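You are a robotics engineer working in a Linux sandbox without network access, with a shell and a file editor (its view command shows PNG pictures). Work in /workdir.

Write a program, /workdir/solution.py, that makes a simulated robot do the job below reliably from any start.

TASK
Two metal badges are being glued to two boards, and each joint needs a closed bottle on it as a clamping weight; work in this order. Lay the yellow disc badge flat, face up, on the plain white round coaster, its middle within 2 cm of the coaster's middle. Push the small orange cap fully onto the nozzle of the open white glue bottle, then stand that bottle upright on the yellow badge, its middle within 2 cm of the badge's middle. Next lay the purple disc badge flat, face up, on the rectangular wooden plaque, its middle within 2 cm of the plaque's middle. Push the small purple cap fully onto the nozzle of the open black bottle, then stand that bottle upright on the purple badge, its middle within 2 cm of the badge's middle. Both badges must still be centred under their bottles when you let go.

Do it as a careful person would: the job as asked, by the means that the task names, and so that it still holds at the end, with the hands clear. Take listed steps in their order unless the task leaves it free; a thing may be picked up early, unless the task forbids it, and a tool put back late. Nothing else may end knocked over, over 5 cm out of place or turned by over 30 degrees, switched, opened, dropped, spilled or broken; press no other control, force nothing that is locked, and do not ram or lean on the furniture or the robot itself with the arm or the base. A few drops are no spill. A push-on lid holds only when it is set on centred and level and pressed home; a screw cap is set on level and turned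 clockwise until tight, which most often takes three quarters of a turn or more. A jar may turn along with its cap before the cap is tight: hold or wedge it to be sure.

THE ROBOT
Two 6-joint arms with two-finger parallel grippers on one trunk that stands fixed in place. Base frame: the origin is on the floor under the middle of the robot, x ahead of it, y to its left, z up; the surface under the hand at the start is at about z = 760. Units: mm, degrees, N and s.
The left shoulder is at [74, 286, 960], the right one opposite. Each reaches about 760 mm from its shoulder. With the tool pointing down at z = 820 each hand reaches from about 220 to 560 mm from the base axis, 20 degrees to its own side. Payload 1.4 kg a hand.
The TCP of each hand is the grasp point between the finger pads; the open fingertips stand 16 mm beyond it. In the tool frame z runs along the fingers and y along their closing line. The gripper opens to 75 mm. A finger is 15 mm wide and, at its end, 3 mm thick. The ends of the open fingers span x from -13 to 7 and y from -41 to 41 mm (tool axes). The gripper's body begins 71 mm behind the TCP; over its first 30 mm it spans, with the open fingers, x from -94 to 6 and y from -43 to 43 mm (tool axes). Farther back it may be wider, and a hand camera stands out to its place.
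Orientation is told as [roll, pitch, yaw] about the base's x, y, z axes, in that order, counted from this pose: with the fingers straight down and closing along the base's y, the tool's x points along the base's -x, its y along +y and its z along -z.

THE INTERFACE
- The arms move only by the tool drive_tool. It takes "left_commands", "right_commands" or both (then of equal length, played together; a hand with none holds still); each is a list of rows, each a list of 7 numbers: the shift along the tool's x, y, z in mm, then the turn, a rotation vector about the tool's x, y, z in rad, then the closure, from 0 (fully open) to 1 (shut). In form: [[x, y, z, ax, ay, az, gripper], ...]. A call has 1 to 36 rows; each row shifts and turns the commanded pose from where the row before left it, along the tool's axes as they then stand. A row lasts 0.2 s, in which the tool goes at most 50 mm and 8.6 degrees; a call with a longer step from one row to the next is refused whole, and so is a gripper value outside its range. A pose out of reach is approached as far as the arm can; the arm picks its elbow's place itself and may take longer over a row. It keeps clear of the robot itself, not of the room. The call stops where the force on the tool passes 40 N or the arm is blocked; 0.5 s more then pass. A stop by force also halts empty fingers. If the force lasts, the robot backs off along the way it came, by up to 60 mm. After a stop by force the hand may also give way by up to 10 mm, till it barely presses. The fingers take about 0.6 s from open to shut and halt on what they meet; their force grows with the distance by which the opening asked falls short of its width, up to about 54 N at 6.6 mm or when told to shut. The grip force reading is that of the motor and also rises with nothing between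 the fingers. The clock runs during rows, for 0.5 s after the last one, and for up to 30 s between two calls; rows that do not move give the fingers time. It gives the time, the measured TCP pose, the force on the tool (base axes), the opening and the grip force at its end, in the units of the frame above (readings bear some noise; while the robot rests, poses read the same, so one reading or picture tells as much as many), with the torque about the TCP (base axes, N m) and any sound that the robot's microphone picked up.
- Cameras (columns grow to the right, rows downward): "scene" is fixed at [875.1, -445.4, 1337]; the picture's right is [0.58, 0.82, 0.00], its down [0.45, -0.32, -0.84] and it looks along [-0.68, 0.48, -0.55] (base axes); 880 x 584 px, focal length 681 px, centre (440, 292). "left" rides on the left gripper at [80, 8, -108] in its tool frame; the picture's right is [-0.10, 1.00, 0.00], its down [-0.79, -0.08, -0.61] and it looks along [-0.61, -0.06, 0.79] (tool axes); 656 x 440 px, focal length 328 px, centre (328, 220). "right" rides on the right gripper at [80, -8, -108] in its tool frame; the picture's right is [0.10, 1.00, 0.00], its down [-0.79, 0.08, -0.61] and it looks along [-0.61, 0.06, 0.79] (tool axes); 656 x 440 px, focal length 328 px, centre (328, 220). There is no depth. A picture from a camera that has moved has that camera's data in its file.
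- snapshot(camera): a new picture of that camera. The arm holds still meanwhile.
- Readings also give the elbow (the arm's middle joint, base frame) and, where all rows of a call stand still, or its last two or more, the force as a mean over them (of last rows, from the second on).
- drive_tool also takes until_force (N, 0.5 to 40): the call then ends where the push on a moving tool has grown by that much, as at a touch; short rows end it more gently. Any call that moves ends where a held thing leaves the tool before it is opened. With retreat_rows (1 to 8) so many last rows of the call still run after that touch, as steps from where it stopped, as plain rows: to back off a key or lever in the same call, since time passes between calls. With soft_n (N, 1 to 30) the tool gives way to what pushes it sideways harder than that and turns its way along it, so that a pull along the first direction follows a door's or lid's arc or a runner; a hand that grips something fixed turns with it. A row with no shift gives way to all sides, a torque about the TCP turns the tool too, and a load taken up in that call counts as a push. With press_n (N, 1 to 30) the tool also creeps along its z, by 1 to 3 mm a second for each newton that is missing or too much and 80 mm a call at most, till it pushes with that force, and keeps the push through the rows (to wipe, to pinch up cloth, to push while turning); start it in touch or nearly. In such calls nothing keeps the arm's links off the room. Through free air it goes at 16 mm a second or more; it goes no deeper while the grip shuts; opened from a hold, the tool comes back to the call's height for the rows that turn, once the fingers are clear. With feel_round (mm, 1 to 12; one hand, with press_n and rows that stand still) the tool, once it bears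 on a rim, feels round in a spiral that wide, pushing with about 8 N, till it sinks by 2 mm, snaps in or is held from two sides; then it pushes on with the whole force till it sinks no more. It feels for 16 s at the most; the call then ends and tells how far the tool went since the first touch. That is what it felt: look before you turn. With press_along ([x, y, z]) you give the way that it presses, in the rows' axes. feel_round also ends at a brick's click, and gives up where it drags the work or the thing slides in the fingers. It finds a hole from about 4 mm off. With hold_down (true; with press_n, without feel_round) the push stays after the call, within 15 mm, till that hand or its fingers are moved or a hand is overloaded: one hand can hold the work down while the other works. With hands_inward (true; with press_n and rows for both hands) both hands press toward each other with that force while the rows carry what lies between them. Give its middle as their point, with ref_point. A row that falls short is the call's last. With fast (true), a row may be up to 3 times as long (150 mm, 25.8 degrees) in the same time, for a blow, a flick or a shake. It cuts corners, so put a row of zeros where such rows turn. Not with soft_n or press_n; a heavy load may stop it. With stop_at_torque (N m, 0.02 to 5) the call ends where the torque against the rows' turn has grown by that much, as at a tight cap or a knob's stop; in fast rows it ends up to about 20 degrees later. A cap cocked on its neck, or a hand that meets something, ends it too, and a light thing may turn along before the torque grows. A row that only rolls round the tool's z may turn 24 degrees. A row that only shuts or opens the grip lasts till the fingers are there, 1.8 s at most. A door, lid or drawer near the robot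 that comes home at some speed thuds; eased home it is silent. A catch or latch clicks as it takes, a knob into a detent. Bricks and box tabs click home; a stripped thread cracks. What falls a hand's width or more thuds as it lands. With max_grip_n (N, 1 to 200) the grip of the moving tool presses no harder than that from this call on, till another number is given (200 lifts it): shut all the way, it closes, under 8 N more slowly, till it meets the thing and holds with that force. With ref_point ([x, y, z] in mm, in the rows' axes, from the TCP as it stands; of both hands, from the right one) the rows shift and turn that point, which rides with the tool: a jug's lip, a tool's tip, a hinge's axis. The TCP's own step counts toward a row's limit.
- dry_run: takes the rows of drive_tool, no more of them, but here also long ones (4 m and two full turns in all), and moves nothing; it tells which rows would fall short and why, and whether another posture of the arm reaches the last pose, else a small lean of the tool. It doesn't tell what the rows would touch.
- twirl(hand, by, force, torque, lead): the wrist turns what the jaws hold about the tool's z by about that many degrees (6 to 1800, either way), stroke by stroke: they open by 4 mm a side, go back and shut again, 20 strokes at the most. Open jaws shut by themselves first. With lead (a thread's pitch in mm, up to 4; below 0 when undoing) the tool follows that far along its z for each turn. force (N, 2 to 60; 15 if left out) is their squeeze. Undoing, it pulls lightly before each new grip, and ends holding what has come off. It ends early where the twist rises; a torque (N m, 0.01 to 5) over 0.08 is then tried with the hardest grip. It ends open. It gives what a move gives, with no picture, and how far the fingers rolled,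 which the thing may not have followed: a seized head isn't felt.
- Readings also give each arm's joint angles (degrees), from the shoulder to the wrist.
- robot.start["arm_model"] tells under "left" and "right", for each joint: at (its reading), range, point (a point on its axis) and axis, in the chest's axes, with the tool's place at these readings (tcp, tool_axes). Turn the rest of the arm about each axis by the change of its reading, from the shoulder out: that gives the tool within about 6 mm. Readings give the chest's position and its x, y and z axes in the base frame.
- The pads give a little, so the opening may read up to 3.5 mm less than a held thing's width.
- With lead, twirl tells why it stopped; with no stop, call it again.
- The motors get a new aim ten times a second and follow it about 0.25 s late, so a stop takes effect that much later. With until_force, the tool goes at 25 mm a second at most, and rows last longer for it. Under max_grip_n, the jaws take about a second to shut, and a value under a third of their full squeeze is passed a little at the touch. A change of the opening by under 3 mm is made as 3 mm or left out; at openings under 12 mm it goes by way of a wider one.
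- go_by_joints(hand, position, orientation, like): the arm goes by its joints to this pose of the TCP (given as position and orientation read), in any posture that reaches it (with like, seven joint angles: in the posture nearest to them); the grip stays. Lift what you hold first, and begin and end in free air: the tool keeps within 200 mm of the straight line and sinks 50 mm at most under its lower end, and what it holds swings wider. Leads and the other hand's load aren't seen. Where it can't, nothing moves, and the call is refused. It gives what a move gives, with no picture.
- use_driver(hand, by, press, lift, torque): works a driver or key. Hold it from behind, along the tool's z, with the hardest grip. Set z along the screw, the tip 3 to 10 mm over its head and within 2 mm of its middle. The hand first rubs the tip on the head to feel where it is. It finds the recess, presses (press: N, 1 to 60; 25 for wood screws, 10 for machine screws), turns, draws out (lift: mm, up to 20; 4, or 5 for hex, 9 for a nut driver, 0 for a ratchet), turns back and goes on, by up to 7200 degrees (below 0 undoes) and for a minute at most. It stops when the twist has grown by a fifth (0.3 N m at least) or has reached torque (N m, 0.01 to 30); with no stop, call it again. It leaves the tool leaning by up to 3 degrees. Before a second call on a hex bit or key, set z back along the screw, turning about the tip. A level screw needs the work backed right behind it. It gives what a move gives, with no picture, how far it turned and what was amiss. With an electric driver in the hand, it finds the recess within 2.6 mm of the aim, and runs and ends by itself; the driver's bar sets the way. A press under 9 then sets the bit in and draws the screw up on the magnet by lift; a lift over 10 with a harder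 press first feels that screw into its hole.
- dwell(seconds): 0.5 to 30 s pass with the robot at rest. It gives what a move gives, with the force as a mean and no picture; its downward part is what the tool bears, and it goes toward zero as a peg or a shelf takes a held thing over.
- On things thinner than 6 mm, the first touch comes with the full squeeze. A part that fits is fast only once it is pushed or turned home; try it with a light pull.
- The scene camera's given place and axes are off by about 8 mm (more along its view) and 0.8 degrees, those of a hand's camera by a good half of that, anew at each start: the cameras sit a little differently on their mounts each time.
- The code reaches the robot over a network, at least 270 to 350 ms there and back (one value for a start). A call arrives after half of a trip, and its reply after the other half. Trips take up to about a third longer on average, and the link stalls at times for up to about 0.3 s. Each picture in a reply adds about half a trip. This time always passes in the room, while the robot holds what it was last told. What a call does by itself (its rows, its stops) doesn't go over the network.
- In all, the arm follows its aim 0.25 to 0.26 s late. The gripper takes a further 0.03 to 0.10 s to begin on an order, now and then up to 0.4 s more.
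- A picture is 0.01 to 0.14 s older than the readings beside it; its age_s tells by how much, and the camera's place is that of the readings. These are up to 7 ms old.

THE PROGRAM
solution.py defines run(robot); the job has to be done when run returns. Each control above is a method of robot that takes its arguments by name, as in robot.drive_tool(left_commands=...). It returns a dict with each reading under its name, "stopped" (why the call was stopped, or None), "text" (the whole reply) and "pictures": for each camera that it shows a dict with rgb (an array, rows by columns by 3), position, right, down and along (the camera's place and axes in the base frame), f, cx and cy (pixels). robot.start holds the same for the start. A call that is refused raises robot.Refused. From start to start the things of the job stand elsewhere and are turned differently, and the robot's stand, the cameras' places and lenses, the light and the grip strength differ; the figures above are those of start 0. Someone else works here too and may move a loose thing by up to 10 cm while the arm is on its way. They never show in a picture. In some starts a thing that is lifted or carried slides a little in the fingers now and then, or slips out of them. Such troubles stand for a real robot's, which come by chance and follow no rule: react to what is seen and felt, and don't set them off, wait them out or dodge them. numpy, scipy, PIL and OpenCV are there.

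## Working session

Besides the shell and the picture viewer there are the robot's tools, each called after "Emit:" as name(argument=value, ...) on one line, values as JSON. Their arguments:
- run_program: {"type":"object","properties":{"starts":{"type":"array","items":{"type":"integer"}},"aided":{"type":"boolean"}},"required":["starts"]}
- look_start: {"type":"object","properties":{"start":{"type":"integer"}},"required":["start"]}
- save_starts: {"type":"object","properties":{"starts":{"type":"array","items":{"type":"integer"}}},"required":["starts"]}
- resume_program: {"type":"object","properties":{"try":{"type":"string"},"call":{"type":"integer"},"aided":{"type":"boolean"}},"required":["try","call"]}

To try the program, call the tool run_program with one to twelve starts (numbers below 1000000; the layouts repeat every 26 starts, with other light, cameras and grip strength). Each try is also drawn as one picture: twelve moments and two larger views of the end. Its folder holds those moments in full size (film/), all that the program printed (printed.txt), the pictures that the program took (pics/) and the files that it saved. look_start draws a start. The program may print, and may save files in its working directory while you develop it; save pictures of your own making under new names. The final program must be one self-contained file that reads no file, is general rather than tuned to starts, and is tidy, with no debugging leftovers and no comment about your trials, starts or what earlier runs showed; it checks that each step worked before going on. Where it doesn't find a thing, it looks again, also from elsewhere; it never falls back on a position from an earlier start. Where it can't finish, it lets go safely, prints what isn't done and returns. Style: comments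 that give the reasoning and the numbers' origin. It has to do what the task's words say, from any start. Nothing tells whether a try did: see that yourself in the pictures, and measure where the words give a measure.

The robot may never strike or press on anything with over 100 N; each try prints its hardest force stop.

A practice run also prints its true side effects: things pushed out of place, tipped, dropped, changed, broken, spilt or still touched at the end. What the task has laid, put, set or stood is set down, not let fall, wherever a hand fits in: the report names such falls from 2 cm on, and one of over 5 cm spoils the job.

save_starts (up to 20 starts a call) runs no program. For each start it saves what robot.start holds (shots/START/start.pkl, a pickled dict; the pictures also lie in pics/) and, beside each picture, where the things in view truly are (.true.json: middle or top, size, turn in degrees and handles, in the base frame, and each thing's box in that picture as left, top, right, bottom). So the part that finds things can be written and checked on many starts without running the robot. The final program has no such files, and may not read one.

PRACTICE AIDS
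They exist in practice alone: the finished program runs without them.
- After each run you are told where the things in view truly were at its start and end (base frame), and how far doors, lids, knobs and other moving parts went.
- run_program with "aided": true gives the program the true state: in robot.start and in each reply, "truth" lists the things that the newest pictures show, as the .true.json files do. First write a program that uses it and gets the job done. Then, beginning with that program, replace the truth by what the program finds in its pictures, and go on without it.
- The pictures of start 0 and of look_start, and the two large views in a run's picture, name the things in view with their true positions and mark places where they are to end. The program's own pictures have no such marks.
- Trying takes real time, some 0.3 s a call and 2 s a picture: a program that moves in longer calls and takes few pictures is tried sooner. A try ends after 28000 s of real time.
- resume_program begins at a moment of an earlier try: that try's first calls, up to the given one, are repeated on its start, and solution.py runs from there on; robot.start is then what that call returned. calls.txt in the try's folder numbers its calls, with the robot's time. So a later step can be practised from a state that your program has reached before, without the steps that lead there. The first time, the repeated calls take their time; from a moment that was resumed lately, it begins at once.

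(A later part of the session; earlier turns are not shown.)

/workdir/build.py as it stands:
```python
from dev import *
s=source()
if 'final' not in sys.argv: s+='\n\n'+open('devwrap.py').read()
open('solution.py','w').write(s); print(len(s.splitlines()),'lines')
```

```bash
cd /workdir; cat src/e_rig.py
```

```text
# ------------------------------------------------------- looking and planning

ROOM = 22.0              # kept between a travelling hand and anything else; moves err by up to 8 mm
FAIR_MATCH, GOOD_MATCH = 0.45, 0.6     # merits; look-alikes among the clutter stay below the first

# From where a hand looks round: distance from its shoulder's axis, heading towards its
# own side (degrees), height over the table and lean (degrees).  The first is where it rests.
OUTLOOKS = ((250, 25, 260, 15), (250, 50, 260, 15), (250, -10, 260, 15), (330, -35, 220, 0),
            (360, 0, 220, 5), (330, 35, 220, 0), (250, 0, 200, -10), (260, -45, 200, -10), (250, 45, 200, -10))
BEHIND_FINGERS = surface_points(gripper_parts(0)[-1:] + CAMERA_AND_WRIST)
# By how many degrees a hand may face to the side of the line from its shoulder.
SWINGS = sorted((0, 12, -12, 24, -24, 36, -36, 50, -50, 65, -65, 80, -80, 95, -95, -108, 108), key=abs)


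def best_of(*matches):
    return max(filter(None, matches), key=lambda match: match.merit, default=None)


class Rig:
    """The robot with its two arms, and the world as its cameras have shown it."""

    def __init__(self, robot):
        self.robot, self.world = robot, World()
        self.things = self.world.things
        self.arms = {hand: Arm(robot, self.world, hand) for hand in HANDS}
        self.views = {}         # the latest of each camera
        self.setbacks = 0       # in a row

    def look(self, camera, picture=None):
        """Take a picture and learn all that it shows; gives the things that were found in it."""
        world, arm = self.world, self.arms.get(camera)
        picture = picture or self.robot.snapshot(camera=camera)["pictures"][camera]
        read, mount = stated_pose(picture), Pose()
        if arm:
            if not arm.mount_found and not arm.held:
                arm.find_mount(picture)
            read, mount = read * arm.stated_mount.inverse(), arm.mount
            arm.arrive(read, arm.angles)
        view = self.views[camera] = View(picture, mount)
        view.sort_colours()
        view.robot = view.cover(gripper_parts(arm.opening) if arm else [], 2)
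        if arm and arm.held:
            self.watch_load(arm, view)
            view.robot = np.minimum(view.robot, view.cover(arm.load_parts(), 4))
        view.pose = world.corrected(camera, read) * mount
        others = [part for other in self.arms.values() if other is not arm for part in other.parts()]
        view.robot = np.minimum(view.robot, view.cover(others, 4))
        view.too_flat = view.grazing()

        # Things are first sought where they are believed to be.  That corrects the
        # camera's pose, so a second round finds more; the last seeks what is missing.
        seen = set()
        for seek in (self.seek_at_place, self.seek_at_place, self.seek_anew):
            matches = {thing: seek(camera, view, thing) for thing in self.things.values()
                       if thing.loose() and thing not in seen}
            matches = {thing: match for thing, match in matches.items() if match}
            for thing, match in matches.items():
                if not thing.known:
                    world.put(thing, match.place, match.heading, match.tip)
            if matches:
                world.absorb(camera, view, read, mount, matches)
                seen |= set(matches)
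            for thing in world.standing():
                thing.floor = world.floor_at(world.place(thing), thing)
        return seen

    def cover_for(self, view, thing):
        """What hides a thing: the robot, and all things but those that it could rest on."""
        parts = [self.world.pose(other).carry(part) for other in self.world.standing()
                 if other is not thing and other.top() > thing.floor + thing.height / 4 for part in other.parts()]
        cover = np.minimum(view.robot, view.cover(parts, 3))
        # Seen edge on, a flat thing's outline says little about its place.
        return np.minimum(cover, view.too_flat) if thing.height < thing.radius else cover

    def seek_at_place(self, camera, view, thing, support=CLEAR_OUTLINE):
        if not thing.known:
            return None
        world, cover, place = self.world, self.cover_for(view, thing), self.world.place(thing)
        spread, away = world.spread(world.slots[camera], 6), length(world.pose(thing).p - view.pose.p)
        doubt = length([*world.spread(thing.slot, 2), *spread[:3], *(spread[3:] * away)])
        match = doubt < 8 and world.prove(view, thing, cover, place, world.heading(thing), thing.tip, spread, doubt)
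        if not match or match.support < CLEAR_OUTLINE:
            radius = min(10 + 1.5 * doubt, 70)
            match = best_of(match, world.find(camera, view, thing, cover, place, radius, thing.tip, True))
        return match if match and match.support >= support else None

    def presence(self, view, thing):
        """Which share of a thing should be in sight, and how well its place shows its colours."""
        cover, groups = self.cover_for(view, thing), probes(thing, self.world.pose(thing), view.pose.p)
        in_sight = min(view.visible(points, cover)[1].mean() for _, points, inside in groups if inside)
        return in_sight, colour_scores(view, groups, block((-4, 0, 4), (-4, 0, 4), (0,)), cover).max()

    def seek_anew(self, camera, view, thing):
        """Search for a thing that is lost or has not shown clearly at its place."""
        world, cover = self.world, self.cover_for(view, thing)

        def search(middle, radius, merit):
            tips = (0.0, LYING) if thing.kind in ("cap", "bottle") and thing.touched else (0.0,)
            match = best_of(*(world.find(camera, view, thing, cover, middle, radius, tip, False) for tip in tips))
            return match if match and match.merit > merit else None

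        if thing.known:
            place, (in_sight, still_there) = world.place(thing), self.presence(view, thing)
            here = self.seek_at_place(camera, view, thing, support=0)
            match = search(place, MOVED_AT_MOST, FAIR_MATCH if in_sight > 0.6 else GOOD_MATCH)
            if match and (match.merit > here.merit + 0.1 if here else match.colour > still_there + 0.1):
                world.lose(thing, place)
                return match
            covered = any(other.kind == "bottle" and other is not thing and world.distance(other, place) < 0
                          for other in world.obstacles())
            if here or covered or in_sight < 0.8 or still_there > 0.15:
                return here
            world.lose(thing, place)
        if thing.last_seen is None:
            return search(np.reshape(WORK_AREA, (2, 2)).mean(1), ANYWHERE, FAIR_MATCH)
        return search(thing.last_seen, thing.stray, GOOD_MATCH * ramp(thing.stray, MOVED_AT_MOST, ANYWHERE))

    def watch_load(self, arm, view):
        """Follow a held thing as it slides or swings between the pads.  The view is in tool axes here."""
        thing = arm.held
        colour = view.classes["label" if thing.kind == "bottle" else thing.colour]
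        if thing.cap:
            colour = np.maximum(colour, view.classes[thing.cap.colour])

        def scores(points, normals, gap):
            """For outlines: how much of each has the thing's colour inside and another one outside."""
            pixels, seen = view.visible(points, view.robot)
            inner, outer = pixels - gap * normals, pixels + gap * normals
            jump = np.linalg.norm(sample(view.tones, inner) - sample(view.tones, outer), axis=-1)
            agree = (0.7 + 0.3 * sample(colour, inner)) * ramp(jump, 0.04, 0.2)
            return (agree * seen).sum(-1) / np.maximum(seen.sum(-1), 0.3 * len(normals))

        # A thing can slide as far as it reaches into the fingers, and swing about their closing line.
        points, normals = (array[::2] for array in thing.close_outline(view, thing.gripped))
        reach = np.linspace(-1, 1, 25) * (36 if thing.kind == "bottle" else 18)
        changes = block(reach, np.radians(np.arange(-30, 31, 6)), reach)
        spins = Rotation.from_rotvec(changes * [0, 1, 0]).as_matrix()
        # Outlines look alike along the line of sight and when tilted either way: the least change wins.
        prices = 0.05 * np.linalg.norm(changes / [reach[-1], 0.25, reach[-1]], axis=1)
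        coarse = scores(points @ spins.transpose(0, 2, 1) + (changes * [1, 0, 1])[:, None], normals, 4) - prices
        fits, pick = [], prices.argmin()
        for _ in range(9):
            guess = Pose(changes[pick] * [1, 0, 1], spins[pick]) * thing.gripped
            fit = fit_outline(view, thing.close_outline, guess, np.array([2, 0.5, 2, 0.01, 0.05, 0.01]), view.robot, 4.0)
            if fit and fit.support > 0.6:
                fit.slid = prices[pick] > 0
                fit.merit = fit.support * scores(*thing.close_outline(view, fit.pose), 2) - prices[pick] - 0.08 * fit.slid
                fits.append(fit)
            coarse[(np.abs(changes - changes[pick]) < [4, 0.15, 4]).all(1)] = -1
            pick = coarse.argmax()
        fit = best_of(*fits)
        arm.last_fit = fit
        if fit and fit.slid:
            change = fit.pose * thing.gripped.inverse()
            thing.slide += length(change.p) + 20 * length(turn_of(change.axes))      # at the end of a pad
            thing.gripped = fit.pose
        if fit:
            thing.in_hand = fit.pose

    def gaps(self, tool, points, things):
        """How far points that ride with the tool keep from each thing, from the robot, and last from the table."""
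        points = tool.carry(points)
        x, y, z = points.T
        shoulder = self.arms["left"].linkage.points[0]
        # (how far beside, how far above) for each.  The shelf under the shoulders and the
        # shoulders' housings were measured by where the arm refuses to go.
        apart = [(self.world.distance(thing, points), z - thing.top()) for thing in things]
        apart += [(x - 150, z - 850), (np.hypot(x - shoulder[0], np.abs(y) - shoulder[1]) - 62, z - 1030)]
        gaps = [(np.hypot(np.maximum(beside, 0), np.maximum(above, 0)) + np.minimum(np.maximum(beside, above), 0)).min()
                for beside, above in apart]
        return np.array(gaps + [z.min() - TABLE_Z])

    def rate(self, arm, poses, points, spared):
        """What speaks against working at these poses, in mm of missing room; None if it can't be done."""
        others = [thing for thing in self.world.obstacles() if thing not in spared]
        boards = [thing for thing in spared if thing.kind in ("coaster", "plaque")]
        room = min(min(self.gaps(pose, points, others)[:-1].min(), *self.gaps(pose, BEHIND_FINGERS, boards))
                   for pose in poses)
        if room < 5:
            return None
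        bends = [arm.elbow_at(pose) for pose in poses]
        return max(0, ROOM - room) + 20 * max(0, np.radians(50) - min(bends)) if all(bends) else None

    def best_heading(self, arm, spot, poses_for, points, spared, crosswise=False):
        """(cost, heading) of the best way for an arm to face a spot, or None."""
        # Straight from the shoulder is best, unless that has failed twice in a row.
        liked = (0, 0, 24, -24)[self.setbacks % 4]
        prices = {swing: (SWINGS[-1] - abs(swing) if crosswise else abs(swing - liked)) / 6 for swing in SWINGS}
        best = None
        for swing in sorted(prices, key=prices.get):
            if best and best[0] < prices[swing]:
                break
            heading = arm.linkage.heading_to(spot) + np.radians(swing)
            cost = self.rate(arm, poses_for(heading), points, spared)
            if cost is not None and (best is None or cost + prices[swing] < best[0]):
                best = (cost + prices[swing], heading)
        return best

    def travel(self, arm, goal):
        """Go to a pose on the lowest route that keeps clear of everything: straight, or up, over and down."""
        start, points, things = arm.tool, surface_points(arm.hand_parts()), self.world.obstacles()
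        # What is close at either end may stay that close, but only on the way up or down.
        near = np.minimum(ROOM, np.minimum(self.gaps(start, points, things), self.gaps(goal, points, things))) - 3

        def free(first, last, need):
            poses = [first.towards(last, part) for part in np.linspace(0, 1, 3 + int(way_between(first, last) / 15))]
            return (all((self.gaps(pose, points, things) >= need).all() for pose in poses)
                    and arm.can_follow(poses[::2] + [last]))

        def raised(end, z):
            """A pose at that height from which the hand can get straight to an end, or None."""
            if z < end.p[2] + 1:
                return end
            above = end.moved((z - end.p[2]) * UP)
            poses = map(arm.drawn_in, (above, arm.at_ease(above.p)))
            return next((pose for pose in poses if pose and free(end, pose, near)), None)

        def routes():
            yield [start, goal]
            for z in np.arange(max(start.p[2], goal.p[2]), TABLE_Z + 330, 15):
                up, over = raised(start, z), raised(goal, z)
                if up and over:
                    yield [up, over]
                    yield [up, arm.at_ease(up.towards(over, 0.5).p), over]

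        for route in routes():
            if all(free(*leg, np.maximum(near, 8)) for leg in zip(route, route[1:])):
                corners = [corner for corner in route if corner not in (start, goal)]
                return arm.move(*corners, goal, pace=STEADY if arm.held else BRISK)
        raise Setback(f"the {arm.hand} hand has no free way")

    def go_to_outlook(self, arm, outlook):
        distance, heading, height, lean = outlook
        heading = np.radians(heading if arm.hand == "left" else -heading)
        spot = arm.linkage.points[0] * [1, 1, 0] + distance * level(heading) + (TABLE_Z + height) * UP
        if length(arm.tool.p - spot) > 30:
            self.travel(arm, Pose(spot, tool_axes(heading, np.radians(lean))))

    def park(self, arm):
        """Take a hand up and out to its own side, where it hides little and is out of the way."""
        self.go_to_outlook(arm, OUTLOOKS[0])

    def look_round(self, wanted):
        """Look from more and more places until all wanted things have been seen; gives those that weren't."""
        missing = set(wanted)
        for arm in self.arms.values():
            self.park(arm)
        missing -= self.look("scene")
        for rounds in (OUTLOOKS[:1], OUTLOOKS[1:]):
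            for arm in self.arms.values():
                for outlook in rounds:
                    if missing:
                        self.go_to_outlook(arm, outlook)
                        missing -= self.look(arm.hand)
                    if missing and outlook != OUTLOOKS[0]:      # the arm at rest may have been in the way
                        missing -= self.look("scene")
                self.park(arm)
        return missing
```

```bash
cd /workdir; cat src/f_job.py
```

```text
# -------------------------------------------------------------------- the job

# How each kind of thing is taken.
#   leans:   of the tool, in degrees, the best first.  A badge needs the flat of the fingertips;
#            a cap is pushed most safely with the wrist right above it (10 degrees); over a
#            bottle, the gripper's body needs 30 degrees to clear the cap.  What has fallen is taken
#            with the most lean that keeps the camera off the table, to be tipped up the farthest.
#   height:  of the fingertips over what the thing rests on; on a cap they must clear the collar.
#   ahead:   how far the thing's middle is ahead of the fingertips' corner, mid-pad.
#   opening: of the fingers, on the way in and out.   force: of the grip.
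#   hover:   how far back and up the hand takes its close look.
#   play:    how far the thing may slide before it is better put down and taken anew.
Grip = namedtuple("Grip", "leans height ahead opening force hover play")
GRIPS = {
    "badge": Grip((15, 22, 30, 38), 0.0, 3.5, 70, 20, (10, 45), 12),
    "cap": Grip((13, 17, 22, 28, 35), 7.0, 4.5, 45, 40, (10, 50), 5),
    "bottle": Grip((30, 38, 46), 70.0, 6.0, 75, 25, (65, 25), 12),
    "fallen cap": Grip((40, 34), 0.0, 1.0, 45, 30, (25, 40), 12),
    "fallen bottle": Grip((40, 34), 12.0, 2.0, 75, 30, (30, 60), 20),
}
# badge, board, cap, bottle, in the task's order
JOINTS = (("yellow badge", "coaster", "orange cap", "white bottle"),
          ("purple badge", "plaque", "purple cap", "black bottle"))
CENTRED = 12.0                          # the task allows 20 mm; the rest is left for the error of measuring
PUSHES = (8, 12, 15, 18, 22, 26, 30, 34)    # N; push fits take 6 to 30, and the arm stops at 40
BOTH_HANDS_REACH = np.array([340.0, 0.0])
MOST_STEPS = 30                         # the job itself has six


def grip_for(thing, tip):
    return GRIPS[("fallen " if abs(tip) > LYING / 2 else "") + thing.kind]


def upright_tips(thing):
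    """How far a thing may be left tipped and still settle on its foot: well under half of
    what topples it, which is 23 degrees for a bottle and 30 for a cap."""
    return np.radians({"bottle": (0, -8, 8), "cap": (0, -6, 6, -12, 12), "badge": (0, -10, 10, -25, 25)}[thing.kind])


def in_hand_pose(thing, lean, tip=0.0):
    """Where a thing is meant to be in the fingers, in tool axes."""
    grip, axes = grip_for(thing, tip), tool_axes(0, np.radians(lean))
    return Pose([-grip.ahead, 0, grip.height] - axes @ FINGERTIP, axes).inverse() * thing.resting(0, 0, 0, tip, 0)


def holding(thing, in_hand, spot, heading, tip=0.0):
    """The tool's pose at which a thing in the fingers rests on a point."""
    return thing.resting(spot[0], spot[1], heading, tip, spot[2]) * in_hand.inverse()


def hovering(grip, pose):
    back, up = grip.hover
    forward = np.cross(pose.axes[:, 1], UP)
    return pose.moved(up * UP - back * forward * np.sign(forward @ pose.axes[:, 2]))


class Lost(Exception):
    """A thing that is needed is nowhere to be seen."""


class Job(Rig):

    # ---- planning

    def spot_of(self, thing):
        return np.r_[self.world.place(thing), thing.floor]

    def top_of(self, thing):
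        """Where the foot of what is put on a thing belongs; on a bottle, the cap's."""
        return self.spot_of(thing) + UP * (COLLAR_Z if thing.kind == "bottle" else thing.height)

    def stack(self, thing):
        """A thing and those it rests on."""
        return [thing] + [other for other in self.world.standing() if other is not thing
                          and other.top() <= thing.floor and self.world.distance(other, self.world.place(thing)) < 0]

    def plan_end(self, arm, thing, in_hand, spot, spared, tip=0.0, heading=None):
        """(cost, heading) for taking a thing at a point or putting it there, or None."""
        grip = grip_for(thing, tip)
        points = surface_points(gripper_parts(grip.opening) + CAMERA_AND_WRIST + arm.load_parts())

        def poses(heading):
            pose = holding(thing, in_hand, spot, heading, tip)
            return [hovering(grip, pose), pose]

        if heading is None:
            # A thing laid down with its top away from the hand is turned across, to be taken from its top next.
            return self.best_heading(arm, spot, poses, points, spared + [thing], crosswise=np.sin(tip) > 0.5)
        cost = self.rate(arm, poses(heading), points, spared + [thing])
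        return None if cost is None else (cost, heading)

    def plan(self, thing, spot, spared):
        """(arm, grip, heading) for taking a thing so that it can be put on a point, or None."""
        plans = []
        for arm in self.arms.values():
            for rank, lean in enumerate(GRIPS[thing.kind].leans):
                if plans and 4 * rank > min(plan[0] for plan in plans):
                    break
                in_hand = in_hand_pose(thing, lean)
                take = self.plan_end(arm, thing, in_hand, self.spot_of(thing), self.stack(thing)[1:])
                put = take and self.plan_end(arm, thing, in_hand, spot, spared)
                if put:
                    plans.append((take[0] + put[0] + 4 * rank, arm, in_hand, take[1]))
        return min(plans, key=lambda plan: plan[0])[1:] if plans else None

    def free_spots(self, thing, near):
        """Points on bare table with room for a thing and the fingers, the nearest first."""
        # The table's edges aren't known, but it does reach round all places where things have stood.
        places = [self.world.place(other) for other in self.world.standing()]
        places += [other.taken_from for other in self.things.values() if other.taken_from is not None]
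        low, high = np.min(places, 0) - 40, np.max(places, 0) + 40
        offsets = block(np.arange(-280, 281, 40), np.arange(-280, 281, 40), (0,))
        disc = np.vstack([lathe((radius, 0))[::4] for radius in (10, thing.radius + 25)])

        def bare(view, spot):
            pixels, seen = view.visible(spot + disc, view.robot)
            return seen.mean() > 0.7 and sample(view.classes["wood"], pixels[seen]).mean() > 0.85

        for spot in np.r_[near, TABLE_Z] + offsets[np.linalg.norm(offsets, axis=1).argsort(kind="stable")]:
            if ((low < spot[:2]).all() and (spot[:2] < high).all()
                    and all(self.world.distance(other, spot) > thing.radius + 25
                            for other in self.world.obstacles() if other is not thing)
                    and (np.array_equal(spot[:2], thing.taken_from) or any(bare(view, spot) for view in self.views.values()))):
                yield spot

    # ---- single actions

    def unmoved(self, thing, before):
        if not thing.known:
            raise Setback(f"the {thing.name} is not where it was")
        if length(self.world.place(thing) - before) > 15:
            raise Setback(f"the {thing.name} has been moved")

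    def see(self, arm, thing):
        """Look closely at a thing that the hand is about to work on."""
        before, tip = self.world.place(thing), thing.tip
        self.world.doubt(thing.slot, [1.5, 1.5])      # so that this picture outweighs those from afar
        found = thing in self.look(arm.hand) or (thing.known and thing in self.look(arm.hand))
        # Where its outline has failed to show twice, its colour at the known place has to do.
        if not found and not (thing.known and self.setbacks > 1 and self.presence(self.views[arm.hand], thing)[1] > 0.4):
            self.world.lose(thing, before)
            thing.ruled_out.append(before)
        self.unmoved(thing, before)
        if thing.tip != tip:
            raise Setback(f"the {thing.name} has {'fallen over' if thing.tip else 'not fallen after all'}")
        if found and thing.kind == "cap" and wrong_way_round(self.views[arm.hand], self.world.pose(thing)):
            self.world.reverse(thing)
            raise Setback(f"the {thing.name} is the other way round")

    def check_hold(self, arm):
        if arm.held.slide > grip_for(arm.held, arm.held.tip).play:
            raise Setback(f"the {arm.held.name} has slid in the fingers")

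    def take(self, arm, thing, in_hand, heading, tip=0.0):
        """Grip a thing and lift it a little.

        A lying one sets the heading itself; its top is ahead, or behind if `tip` is below 0."""
        grip = grip_for(thing, tip)

        def pose(up=0.0):
            along = self.world.heading(thing) + np.pi * (tip < 0) if heading is None else heading
            return holding(thing, in_hand, self.spot_of(thing) + up * UP, along, tip)

        for other in self.arms.values():
            if other is not arm:
                self.park(other)
        arm.open(grip.opening)
        self.travel(arm, hovering(grip, pose()))
        self.see(arm, thing)
        arm.settle(hovering(grip, pose()), 7.0)
        thing.touched = True
        above = 0.0 if grip.height else 4.0      # fingertips that go right down feel their way
        arm.move(pose(above))
        self.see(arm, thing)
        arm.settle(pose(above), 2.0 if thing.kind == "cap" else 3.0)
        if above:
            self.lower(arm, pose())
        arm.relax()
        arm.shut(grip.force)
        if not -4.5 < arm.opening - 2 * thing.radius < 2.5:
            raise Setback(f"the fingers missed the {thing.name}")
        # The pads centre the thing and square it up; the rest stays as it was seen.
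        seen = arm.tool.inverse() * self.world.pose(thing)
        axes = tool_axes(0, np.arctan2(-seen.axes[0, 2], -seen.axes[2, 2])).T
        thing.gripped = thing.in_hand = Pose(thing.middle(seen) * [1, 0, 1] - axes[:, 2] * thing.height / 2, axes)
        thing.taken_from, thing.slide = self.world.place(thing), 0.0
        arm.held, thing.holder = thing, arm
        arm.move(arm.tool.moved(22 * UP), pace=12)
        self.look(arm.hand)

    def lower(self, arm, pose, early=()):
        """Go down by `early` heights to a pose and on, 2 mm at a time, until something holds the hand up."""
        for up in (*early, -2, -4, -6, -8, -10):
            arm.move(pose.moved(up * UP), pace=SLOW, touching=True)
            # In free air the hand mostly rests within 2 mm of its aim, and always within 4.5.
            if arm.tool.p[2] - pose.p[2] - up > (2 if up < 0 else 4.5):
                return
        raise Setback(f"the {arm.hand} hand meets nothing where it should")

    def set_down(self, arm, spot, tip, target=None):
        """Put what a hand holds on a thing or else on a point of the table, let go and draw back."""
        thing = arm.held
        way = self.plan_end(arm, thing, thing.in_hand, spot, self.stack(target) if target else [], tip)
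        if way is None:
            return False

        def pose(up=0.0):
            point = self.top_of(target) if target else spot
            pose = holding(thing, thing.in_hand, point, way[1], tip)
            # After a slide the fingertips may stand out below the thing.
            lowest = pose.carry(np.vstack(gripper_parts(arm.opening)))[:, 2].min()
            return pose.moved((up + max(0, point[2] - lowest - 1)) * UP)

        if target:
            # A bottle hides the badge below it, so that is looked at from the side the hand comes from.
            side = pose().axes[:, 1] * np.sign(pose().axes[:, 1] @ (arm.tool.p - pose().p))
            self.travel(arm, pose(25).moved((50 * side - 12 * level(way[1])) * (thing.kind == "bottle")))
            self.see(arm, target)
            place = self.world.place(target)
            if length((arm.tool.p - pose().p)[:2]) > 8:
                self.travel(arm, pose(22))
                self.look(arm.hand)
                self.unmoved(target, place)
            arm.move(pose(7))
            self.look(arm.hand)
            self.unmoved(target, place)
            arm.settle(pose(7), 3.5)
            self.lower(arm, pose())
        else:
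            self.travel(arm, pose(25))
            self.look(arm.hand)
            self.lower(arm, pose(), early=(18, 12, 7, 2))
        arm.relax()
        lying = abs(tip) > LYING / 2
        self.world.put(arm.unload(), thing.middle(arm.tool * thing.in_hand)[:2], way[1] + np.pi * (tip < 0),
                       LYING * lying, spread=8)
        grip = grip_for(thing, tip)
        # Beside a badge the fingertips all but touch the board, and opening wide would drag it along.
        arm.open(arm.opening + 8 if thing.kind == "badge" else grip.opening)
        arm.move(hovering(grip, arm.tool))
        self.look(arm.hand)
        return True

    def put_aside(self, arm, near=None):
        """Put what a hand holds on bare table, if possible where it came from and on its foot."""
        thing = arm.held
        spots = list(islice(self.free_spots(thing, thing.taken_from if near is None else near), 25))
        for tips in (upright_tips(thing), np.radians([-90, 90, -100, 100, -80, 80])):
            if any(self.set_down(arm, spot, tip) for spot, tip in product(spots, tips)):
                return
        raise Setback(f"there is no free spot for the {thing.name}")

    def push_on(self, arm, bottle):
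        """Thread the held cap over the nozzle, then push harder and harder until it is heard to snap home."""
        cap = arm.held
        way = self.plan_end(arm, cap, cap.in_hand, self.top_of(bottle), [bottle])
        if way is None:
            return False

        def pose(up=0.0):
            return holding(cap, cap.in_hand, self.top_of(bottle) + up * UP, way[1])

        nozzle = NOZZLE_Z - COLLAR_Z
        self.travel(arm, pose(nozzle + 22))
        self.see(arm, bottle)
        self.check_hold(arm)
        bottle.touched = True
        arm.move(pose(nozzle + 7))
        self.see(arm, bottle)
        self.check_hold(arm)
        arm.settle(pose(nozzle + 7), 1.8)      # the nozzle's tip has 3.5 mm of play in the cap's mouth
        for up in (nozzle - 3, nozzle - 9, 6, 0):
            arm.move(pose(up), pace=SLOW, touching=True)
            if arm.tool.p[2] - pose(up).p[2] > 5:
                arm.move(pose(nozzle + 15))
                raise Setback(f"the {cap.name} has caught on the nozzle")
        self.look(arm.hand)
        seat, snapped = arm.reach(pose(), arm.angles), False
        for force in PUSHES:
            arm.press(seat, cap.in_hand.p, force)
            if snapped:
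                break
            snapped = "snap" in arm.heard       # one step more follows, to bed it on the collar
        arm.press(seat, cap.in_hand.p, 0)
        if not snapped:
            arm.move(pose(nozzle + 15), pace=SLOW)
            raise Setback(f"the {cap.name} did not snap home")
        arm.relax()
        arm.unload()
        cap.bottle, bottle.cap = bottle, cap
        arm.open(GRIPS["cap"].opening)
        arm.move(hovering(GRIPS["cap"], arm.tool))
        self.see(arm, bottle)
        return True

    def bring(self, thing, target):
        """Take a thing, unless it is in a hand already, and put it on its target."""
        print(f"Bringing the {thing.name} to the {target.name}.")
        if not thing.holder:
            plan = self.plan(thing, self.top_of(target), self.stack(target))
            if plan is None:
                return self.move_aside(thing, BOTH_HANDS_REACH)
            self.take(plan[0], thing, *plan[1:])
            self.check_hold(plan[0])
        arm = thing.holder
        self.look("scene")
        self.unmoved(target, self.world.place(target))
        if thing.kind == "cap":
            done = self.push_on(arm, target)
        else:
            done = any(self.set_down(arm, self.top_of(target), tip, target) for tip in upright_tips(thing))
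        if not done:
            self.put_aside(arm, BOTH_HANDS_REACH)

    def move_aside(self, thing, near):
        print(f"Moving the {thing.name} aside.")
        for spot in islice(self.free_spots(thing, near), 8):
            plan = self.plan(thing, spot, [])
            if plan:
                self.take(plan[0], thing, *plan[1:])
                return self.put_aside(plan[0], spot[:2])
        self.give_up_place(thing)

    def give_up_place(self, thing):
        """No hand can get at a thing; perhaps something else was taken for it."""
        thing.ruled_out.append(self.world.place(thing))
        self.world.lose(thing, self.world.place(thing))
        raise Setback(f"no hand can take the {thing.name}")

    def set_right(self, thing):
        """Take a thing that has fallen, and stand it on its foot or else lay it down turned for that.

        The hand can tip by 80 degrees, from leaning forward to leaning back, so it
        stands up what it takes with the top behind."""
        print(f"Setting the {thing.name} right.")
        plans, lying = [], thing.tip == LYING
        for arm, tip in product(self.arms.values(), (-LYING, LYING) if lying else (thing.tip,)):
            for rank, lean in enumerate(grip_for(thing, tip).leans):
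                in_hand = in_hand_pose(thing, lean, tip)
                heading = self.world.heading(thing) + np.pi * (tip < 0) if lying else None
                way = self.plan_end(arm, thing, in_hand, self.spot_of(thing), self.stack(thing)[1:], tip, heading)
                if way:
                    plans.append((way[0] + 10 * rank + 30 * (tip > 0), arm, in_hand, None if lying else way[1], tip))
        if not plans:
            self.give_up_place(thing)
        arm, *how = min(plans, key=lambda plan: plan[0])[1:]
        self.take(arm, thing, *how)
        self.put_aside(arm)

    # ---- the order of work

    def rests_on(self, thing, base):
        return (thing.known and base.known and thing.loose() and not thing.tip
                and length(self.world.place(thing) - self.world.place(base)) < CENTRED)

    def undone(self):
        """The steps that are not done as things now stand, in order, as (thing, target)."""
        steps = []
        for names in JOINTS:
            badge, board, cap, bottle = (self.things[name] for name in names)
            steps += [(badge, board)] * (not self.rests_on(badge, board))
            steps += [(cap, bottle)] * (cap.bottle is None)
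            steps += [(bottle, badge)] * (not self.rests_on(bottle, badge))
        return steps

    def step(self, thing, target):
        """Do one of the job's steps, or first what stands in its way."""
        # Both bottles have to be known at all times, or a hand might run into one.
        lost = [other for other in self.things.values()
                if other.loose() and not other.known and (other in (thing, target) or other.kind == "bottle")]
        on_top = [other for other in self.world.standing()
                  if other is not thing and {thing, target} & set(self.stack(other)[1:])]
        fallen = [other for other in (thing, target) if other.loose() and other.tip]
        for arm in self.arms.values():
            if arm.held and (lost or on_top or fallen or arm.held is not thing
                             or thing.slide > grip_for(thing, thing.tip).play):
                return self.put_aside(arm)
            if arm.held and self.setbacks % 3 == 2:      # a new grip may do better
                return self.put_aside(arm, BOTH_HANDS_REACH)
        if lost:
            self.seek(lost)
        elif fallen or on_top:
            other = max(fallen + on_top, key=Thing.top)
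            self.set_right(other) if other.tip else self.move_aside(other, self.world.place(other))
        else:
            self.bring(thing, target)

    def seek(self, lost):
        """Look round for lost things; failing that, where they were ruled out, under the bottles, and farther off."""
        for thing in self.look_round(lost):
            if thing.last_seen is None or thing.stray == ANYWHERE:
                raise Lost(thing.name)
            covers = [other for other in self.world.standing()
                      if (thing.kind, other.kind) == ("badge", "bottle") and other.floor > TABLE_Z
                      and self.world.distance(other, thing.last_seen) < MOVED_AT_MOST]
            if thing.ruled_out:
                thing.ruled_out = []
            elif covers:
                return self.move_aside(covers[0], self.world.place(covers[0]))
            else:
                thing.stray = ANYWHERE

    def recover(self):
        """After a setback: open empty hands, get them clear of the work and look again."""
        for arm in self.arms.values():
            if arm.tool.p[2] < TABLE_Z + 220:
                if not arm.held:
                    arm.open(FULL_OPENING)
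                    arm.move(arm.tool.moved(40 * UP))
                elif self.gaps(arm.tool, surface_points(arm.hand_parts()), self.world.obstacles()).min() < 15:
                    arm.move(arm.tool.moved(15 * UP))
                self.look(arm.hand)
        self.look("scene")

    def checked(self):
        """With the hands clear, see once more that the boards and the bottles are where they belong."""
        shown = [self.things[name] for names in JOINTS for name in names[1::2]]
        for thing in self.look_round(shown):
            self.world.lose(thing, self.world.place(thing))
        return not self.undone()

    def work(self):
        for camera in ("scene",) + HANDS:
            self.look(camera, self.robot.start["pictures"][camera])
        trouble = False
        for _ in range(MOST_STEPS):
            try:
                if trouble:
                    trouble = False
                    self.recover()
                due = self.undone()
                if due:
                    self.step(*due[0])
                    if len(self.undone()) < len(due):
                        self.setbacks = 0
                elif self.checked():
                    return
            except Setback as why:
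                print(f"Setback: {why}.")
                trouble, self.setbacks = True, self.setbacks + 1

    def wind_down(self):
        """Set down what is still held, take the hands clear and say how the job stands."""
        for arm in self.arms.values():
            for action in (self.put_aside, self.put_aside, self.park, self.park):
                try:
                    if bool(arm.held) == (action == self.put_aside):
                        action(arm)
                except Setback as why:
                    print(f"Setback: {why}.")
        for thing, target in self.undone():
            print(f"Not done: the {thing.name} is not on the {target.name}.")
        if not self.undone():
            print("Done: both badges are centred on their boards, each under its closed bottle.")


def run(robot):
    job = Job(robot)
    try:
        job.work()
    except Lost as name:
        print(f"The {name} is nowhere to be seen.")
    job.wind_down()
```

```bash
cd /workdir; cat devwrap.py dev.py; cat t_fallen.py; cat tipdrop.py; cat inject.py; cat t_events.py; ls runs
```

```text
# ---- development wrapper
import pickle as _pk, traceback as _tb, time as _tm
_plain_run=run
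_NAMES={'blank coaster':'coaster','glue bottle':'white bottle','resin bottle':'black bottle','wooden plaque':'plaque','glue bottle cap':'orange cap','resin bottle cap':'purple cap'}
class _Log:
    def __init__(s,robot): s.r=robot; s.start=robot.start; s.Refused=robot.Refused; s.log=[]; s.add('start',{},robot.start)
    def add(s,name,kw,out):
        o=dict(out); o['pictures']={c:{k:v for k,v in p.items() if k!='rgb'} for c,p in out.get('pictures',{}).items()}
        s.log.append((name,kw,o))
    def __getattr__(s,name):
        def f(**kw):
            try: out=getattr(s.r,name)(**kw)
            except s.r.Refused as e: s.log.append((name,kw,{'refused':str(e),'text':''})); raise
            s.add(name,kw,out); return out
        return f
def run(robot):
    L=_Log(robot)
    try: _plain_run(L)
    except BaseException: _tb.print_exc(file=__import__('sys').stdout); raise
    finally: _pk.dump(L.log,open('log.pkl','wb'))
import glob,pickle,sys,os,time,json
def source(): return '\n\n'.join(open(f).read().rstrip('\n')+'\n' for f in sorted(glob.glob('/workdir/src/*.py')))
import numpy as np,cv2
def overlay(rig,view,rgb,matches=None,sc=3):
    im=cv2.resize((255*(rgb[:,:,::-1]/255)**.7).astype(np.uint8),None,fx=sc,fy=sc,interpolation=cv2.INTER_CUBIC)
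    def dot(u,col,r=1): cv2.circle(im,tuple(np.clip(np.round(((u+0.5)*sc-0.5)*16),-1e6,1e6).astype(int).tolist()),int(16*r),col,-1,cv2.LINE_AA,4)
    items=[[rig.world.pose(t).carry(p) for p in t.parts()] for t in rig.world.standing()]
    for a in rig.arms.values():
        if a.held: items.append([a.tool.carry(p) for p in a.load_parts()])
    for parts in items:
        P,N=view.outline(parts)
        for u in view.project(P)[0] if len(P) else []: dot(u,(0,255,0),0.9)
    for t,m in (matches or {}).items():
        for u,w in zip(m.targets,m.weights): dot(u,(0,0,255) if w>0.3 else (255,0,0),0.9)
    return im
def crop_at(im,u,half,sc=3):
    x,y=((u+.5)*sc).astype(int); im=np.pad(im,((half,half),(half,half),(0,0))); x=np.clip(x,0,im.shape[1]-2*half); y=np.clip(y,0,im.shape[0]-2*half)
    return im[y:y+2*half,x:x+2*half].copy()
def spy(World):
    rec={}
    old=World.absorb
    def absorb(self,camera,view,read,mount,matches):
        rec.update(matches); moved=old(self,camera,view,read,mount,matches)
        if moved: rec.setdefault('moved',[]).extend(t.name for t in moved)
        return moved
    World.absorb=absorb
    return rec
"""Planner coverage for fallen things, with a perfect kinematic robot."""
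from dev import *
exec(source()); from colors import alltruth
np.set_printoptions(precision=0,suppress=True,linewidth=200)
class Fake:
    def __init__(s,st): s.start=st
class Sim(Job):
    def look(s,camera,picture=None): return Job.look(s,camera,picture) if picture else set(s.world.standing())
    def see(s,arm,thing): pass
    def lower(s,arm,pose,early=()): arm.move(pose)
def move(s,*goals,pace=0,touching=False):
    a=s.angles
    for g in goals: a=s.reach(g,a)
    s.arrive(s.linkage.forward(a)[0],a)
Arm.move=move; Arm.relax=lambda s:None; Arm.settle=lambda s,g,t:None
def op(s,o): s.opening=o
Arm.open=op
def shut(s,f): s.opening=2*CUR.radius-1
Arm.shut=shut
import io,contextlib
rng=np.random.default_rng(int(sys.argv[2])); kind=sys.argv[1]; res=[]
for n in range(int(sys.argv[3])):
    i=rng.integers(26); st=pickle.load(open(f'shots/{i}/start.pkl','rb')); J=Sim(Fake(st))
    for c in ('scene','left','right'): J.look(c,st['pictures'][c])
    T=J.things; W=J.world; second=rng.random()<.5
    for k,(b,bo,c,bt) in enumerate(JOINTS[:1+second]):
        W.put(T[b],W.place(T[bo]),spread=1)
        if kind=='bottle' or k<second: T[c].bottle,T[bt].cap=T[bt],T[c]
        if k<second: W.put(T[bt],W.place(T[bo]),spread=1)
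    CUR=T[c] if kind=='cap' else T[bt]; a,b_=W.place(CUR),W.place(T[bt] if kind=='cap' else T[bo]); CUR.taken_from=a
    tip=UPSIDE_DOWN if kind=='cap' and rng.random()<.15 else LYING
    while True:
        h=rng.uniform(0,2*np.pi); p=a+(b_-a)*rng.random()*(.7 if kind=='bottle' else 1)+rng.normal(0,25,2)+(kind=='bottle')*85*level(h)[:2]
        W.put(CUR,p,h,tip,spread=1); pts=W.pose(CUR).carry(np.vstack(CUR.parts()))
        if all(W.distance(o,pts).min()>0 for o in W.standing() if o is not CUR): break
    log=[]; t0=time.time()
    for k in range(6):
        try:
            with contextlib.redirect_stdout(io.StringIO()):
                held=[x for x in J.arms.values() if x.held]
                J.put_aside(held[0]) if held else J.set_right(CUR)
            log.append('%d@%d'%(np.degrees(CUR.tip),np.degrees(W.heading(CUR))%360))
        except Setback as e:
            log.append(str(e)[-26:]); J.setbacks+=1; CUR.known=True
        if CUR.loose() and not CUR.tip: break
    ok=CUR.loose() and not CUR.tip; res.append(ok)
    print('OK ' if ok else 'BAD',i,CUR.name,p,'tip %d h %d'%(np.degrees(tip),np.degrees(h)),log[:4],'%.0fs'%(time.time()-t0),flush=True)
print(sum(res),len(res))
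"""Dev solution that topples a held thing on purpose, to practise recovery.  START:thing:tip_deg:swing_deg:height"""
from dev import *
plan={}
for a in sys.argv[1:]:
    f=a.split(':'); s=pickle.load(open(f'shots/{f[0]}/start.pkl','rb'))
    plan.setdefault(tuple(round(v) for v in s['left_position'][:2]),{})[f[1].replace('_',' ')]=tuple(map(float,f[2:]))
W=open('devwrap.py').read()+f'''
_PLAN={plan!r}
_log_run=run
def _setup(robot):
    p=np.array(robot.start['left_position'][:2]); key=min(_PLAN,key=lambda k:np.hypot(*(p-k))); todo=dict(_PLAN[key])
    hold=Job.check_hold
    def check_hold(self,arm):
        thing=arm.held
        if thing.name not in todo: return hold(self,arm)
        tip,swing,up=todo.pop(thing.name)
        spot=np.r_[thing.taken_from,TABLE_Z+up]; spot[0]-=60*(thing.kind=='bottle')
        heading=arm.linkage.heading_to(spot)+np.radians(swing)
        self.travel(arm,holding(thing,thing.in_hand,spot,heading,np.radians(tip)))
        print('TOPPLING',thing.name)
        arm.send([[0.0]*6+[0.0]]*5+[[0.0]*6+[0.0]]*3)
        arm.unload(); arm.closure=0.0; self.world.lose(thing,spot[:2])
        raise Setback('toppled')
    Job.check_hold=check_hold
def run(robot):
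    _setup(robot); _log_run(robot)
'''
open('solution.py','w').write(source()+'\n\n'+W); print(plan)
"""Build a dev solution in which my own wrapper opens the fingers once, to practise recovery.
usage: inject.py START:thing:nth_send:fraction[:extra] ..."""
from dev import *
plan={}
for a in sys.argv[1:]:
    f=a.split(':'); s=pickle.load(open(f'shots/{f[0]}/start.pkl','rb'))
    plan.setdefault(tuple(round(v) for v in s['left_position'][:2]),[]).append((f[1].replace('_',' '),int(f[2]),float(f[3]),float(f[4]) if len(f)>4 else 0))
W=open('devwrap.py').read()+f'''
_PLAN={plan!r}
_log_run=run
def run(robot):
    p=np.array(robot.start['left_position'][:2]); key=min(_PLAN,key=lambda k:np.hypot(*(p-k))); todo=list(_PLAN[key]); count={{}}
    class R:
        start=robot.start; Refused=robot.Refused; arm=None
        def __getattr__(s,n): return getattr(robot,n)
        def drive_tool(s,**kw):
            arm=R.arm
            if arm.held:
                n=arm.held.name; count[n]=count.get(n,0)+1
                for t in todo:
                    if t[0]==n and t[1]==count[n]:
                        k=arm.hand+'_commands'; rows=[list(r) for r in kw[k]]; a=int(t[2]*len(rows))
                        rows+=[[0.0]*6+[1.0] for _ in range(max(0,min(36,a+9)-len(rows)))]
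                        for r in rows[a:a+4]: r[6]=max(0.0,1-(arm.opening+(t[3] or 20))/75)
                        kw[k]=rows; print('INJECTED drop of',n,'row',a,'of',len(rows))
            return robot.drive_tool(**kw)
    send=Arm.send
    def s2(self,rows,**k): R.arm=self; return send(self,rows,**k)
    Arm.send=s2
    _log_run(R())
'''
open('solution.py','w').write(source()+'\n\n'+W); print(plan)
"""List changes of the true places in aided logs: who moved when, and where the hands were."""
import sys,glob,pickle,numpy as np
from replay import Fake,NAMES
np.set_printoptions(precision=0,suppress=True,linewidth=200)
for d in sorted(sum((glob.glob('runs/%03d_start%s'%(int(a.split(':')[0]),(a.split(':')+['*'])[1])) for a in sys.argv[1:]),[])):
    F=Fake.__new__(Fake); F.log=pickle.load(open(d+'/log.pkl','rb')); F.truth={}; F.d=d
    print(d); last={}
    for i,(n,k,o) in enumerate(F.log):
        if 'refused' in o: print('  refused',i,o['refused'][:200]); continue
        if 'left_gripper_force' in o: rd=o
        o=dict(o,**{k:rd[k] for k in rd if k.startswith(('left','right')) or k=='t'})
        o2=dict(o); o2['pictures']={}; F.log[i]=(n,k,o2); F.fill(i)
        for name,t in F.truth.items():
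            if t['at']!=i: continue
            c=np.array(t['centre'])
            near=min(np.linalg.norm(c-o[h+'_position']) if o[h+'_gripper_force']>5 else 1e3 for h in('left','right'))
            held=near<75
            if name in last:
                c0,i0,held0=last[name]
                if not held and not held0 and np.linalg.norm(c-c0)>4:
                    print(f'  {name}: calls {i0}->{i} t={o["t"]:.0f}',c0,'->',c,'tilt',t.get('tilt'),'hands',np.array(o['left_position']),np.array(o['right_position']))
            last[name]=(c,i,held)
        if o.get('heard') : print('  heard',i,o['heard'])
        if o.get('stopped') : print('  stopped',i,o['stopped'])
004_start4
005_start4
006_start0
007_start4
008_start4
009_start1
009_start2
009_start3
010_start1
010_start38
011_start1
011_start38
011_start5
012_start10
012_start11
012_start12
012_start13
012_start6
012_start7
012_start8
012_start9
013_start10
013_start9
014_start14
014_start15
014_start16
014_start17
014_start18
014_start19
014_start20
014_start21
014_start22
014_start23
014_start24
014_start25
015_start14
015_start15
015_start16
015_start17
015_start18
015_start19
016_start14
016_start15
016_start16
016_start17
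017_start14
017_start15
017_start16
017_start17
017_start18
017_start19
018_start0
```

```bash
cd /workdir; python3 build.py
```

```text
1721 lines
```

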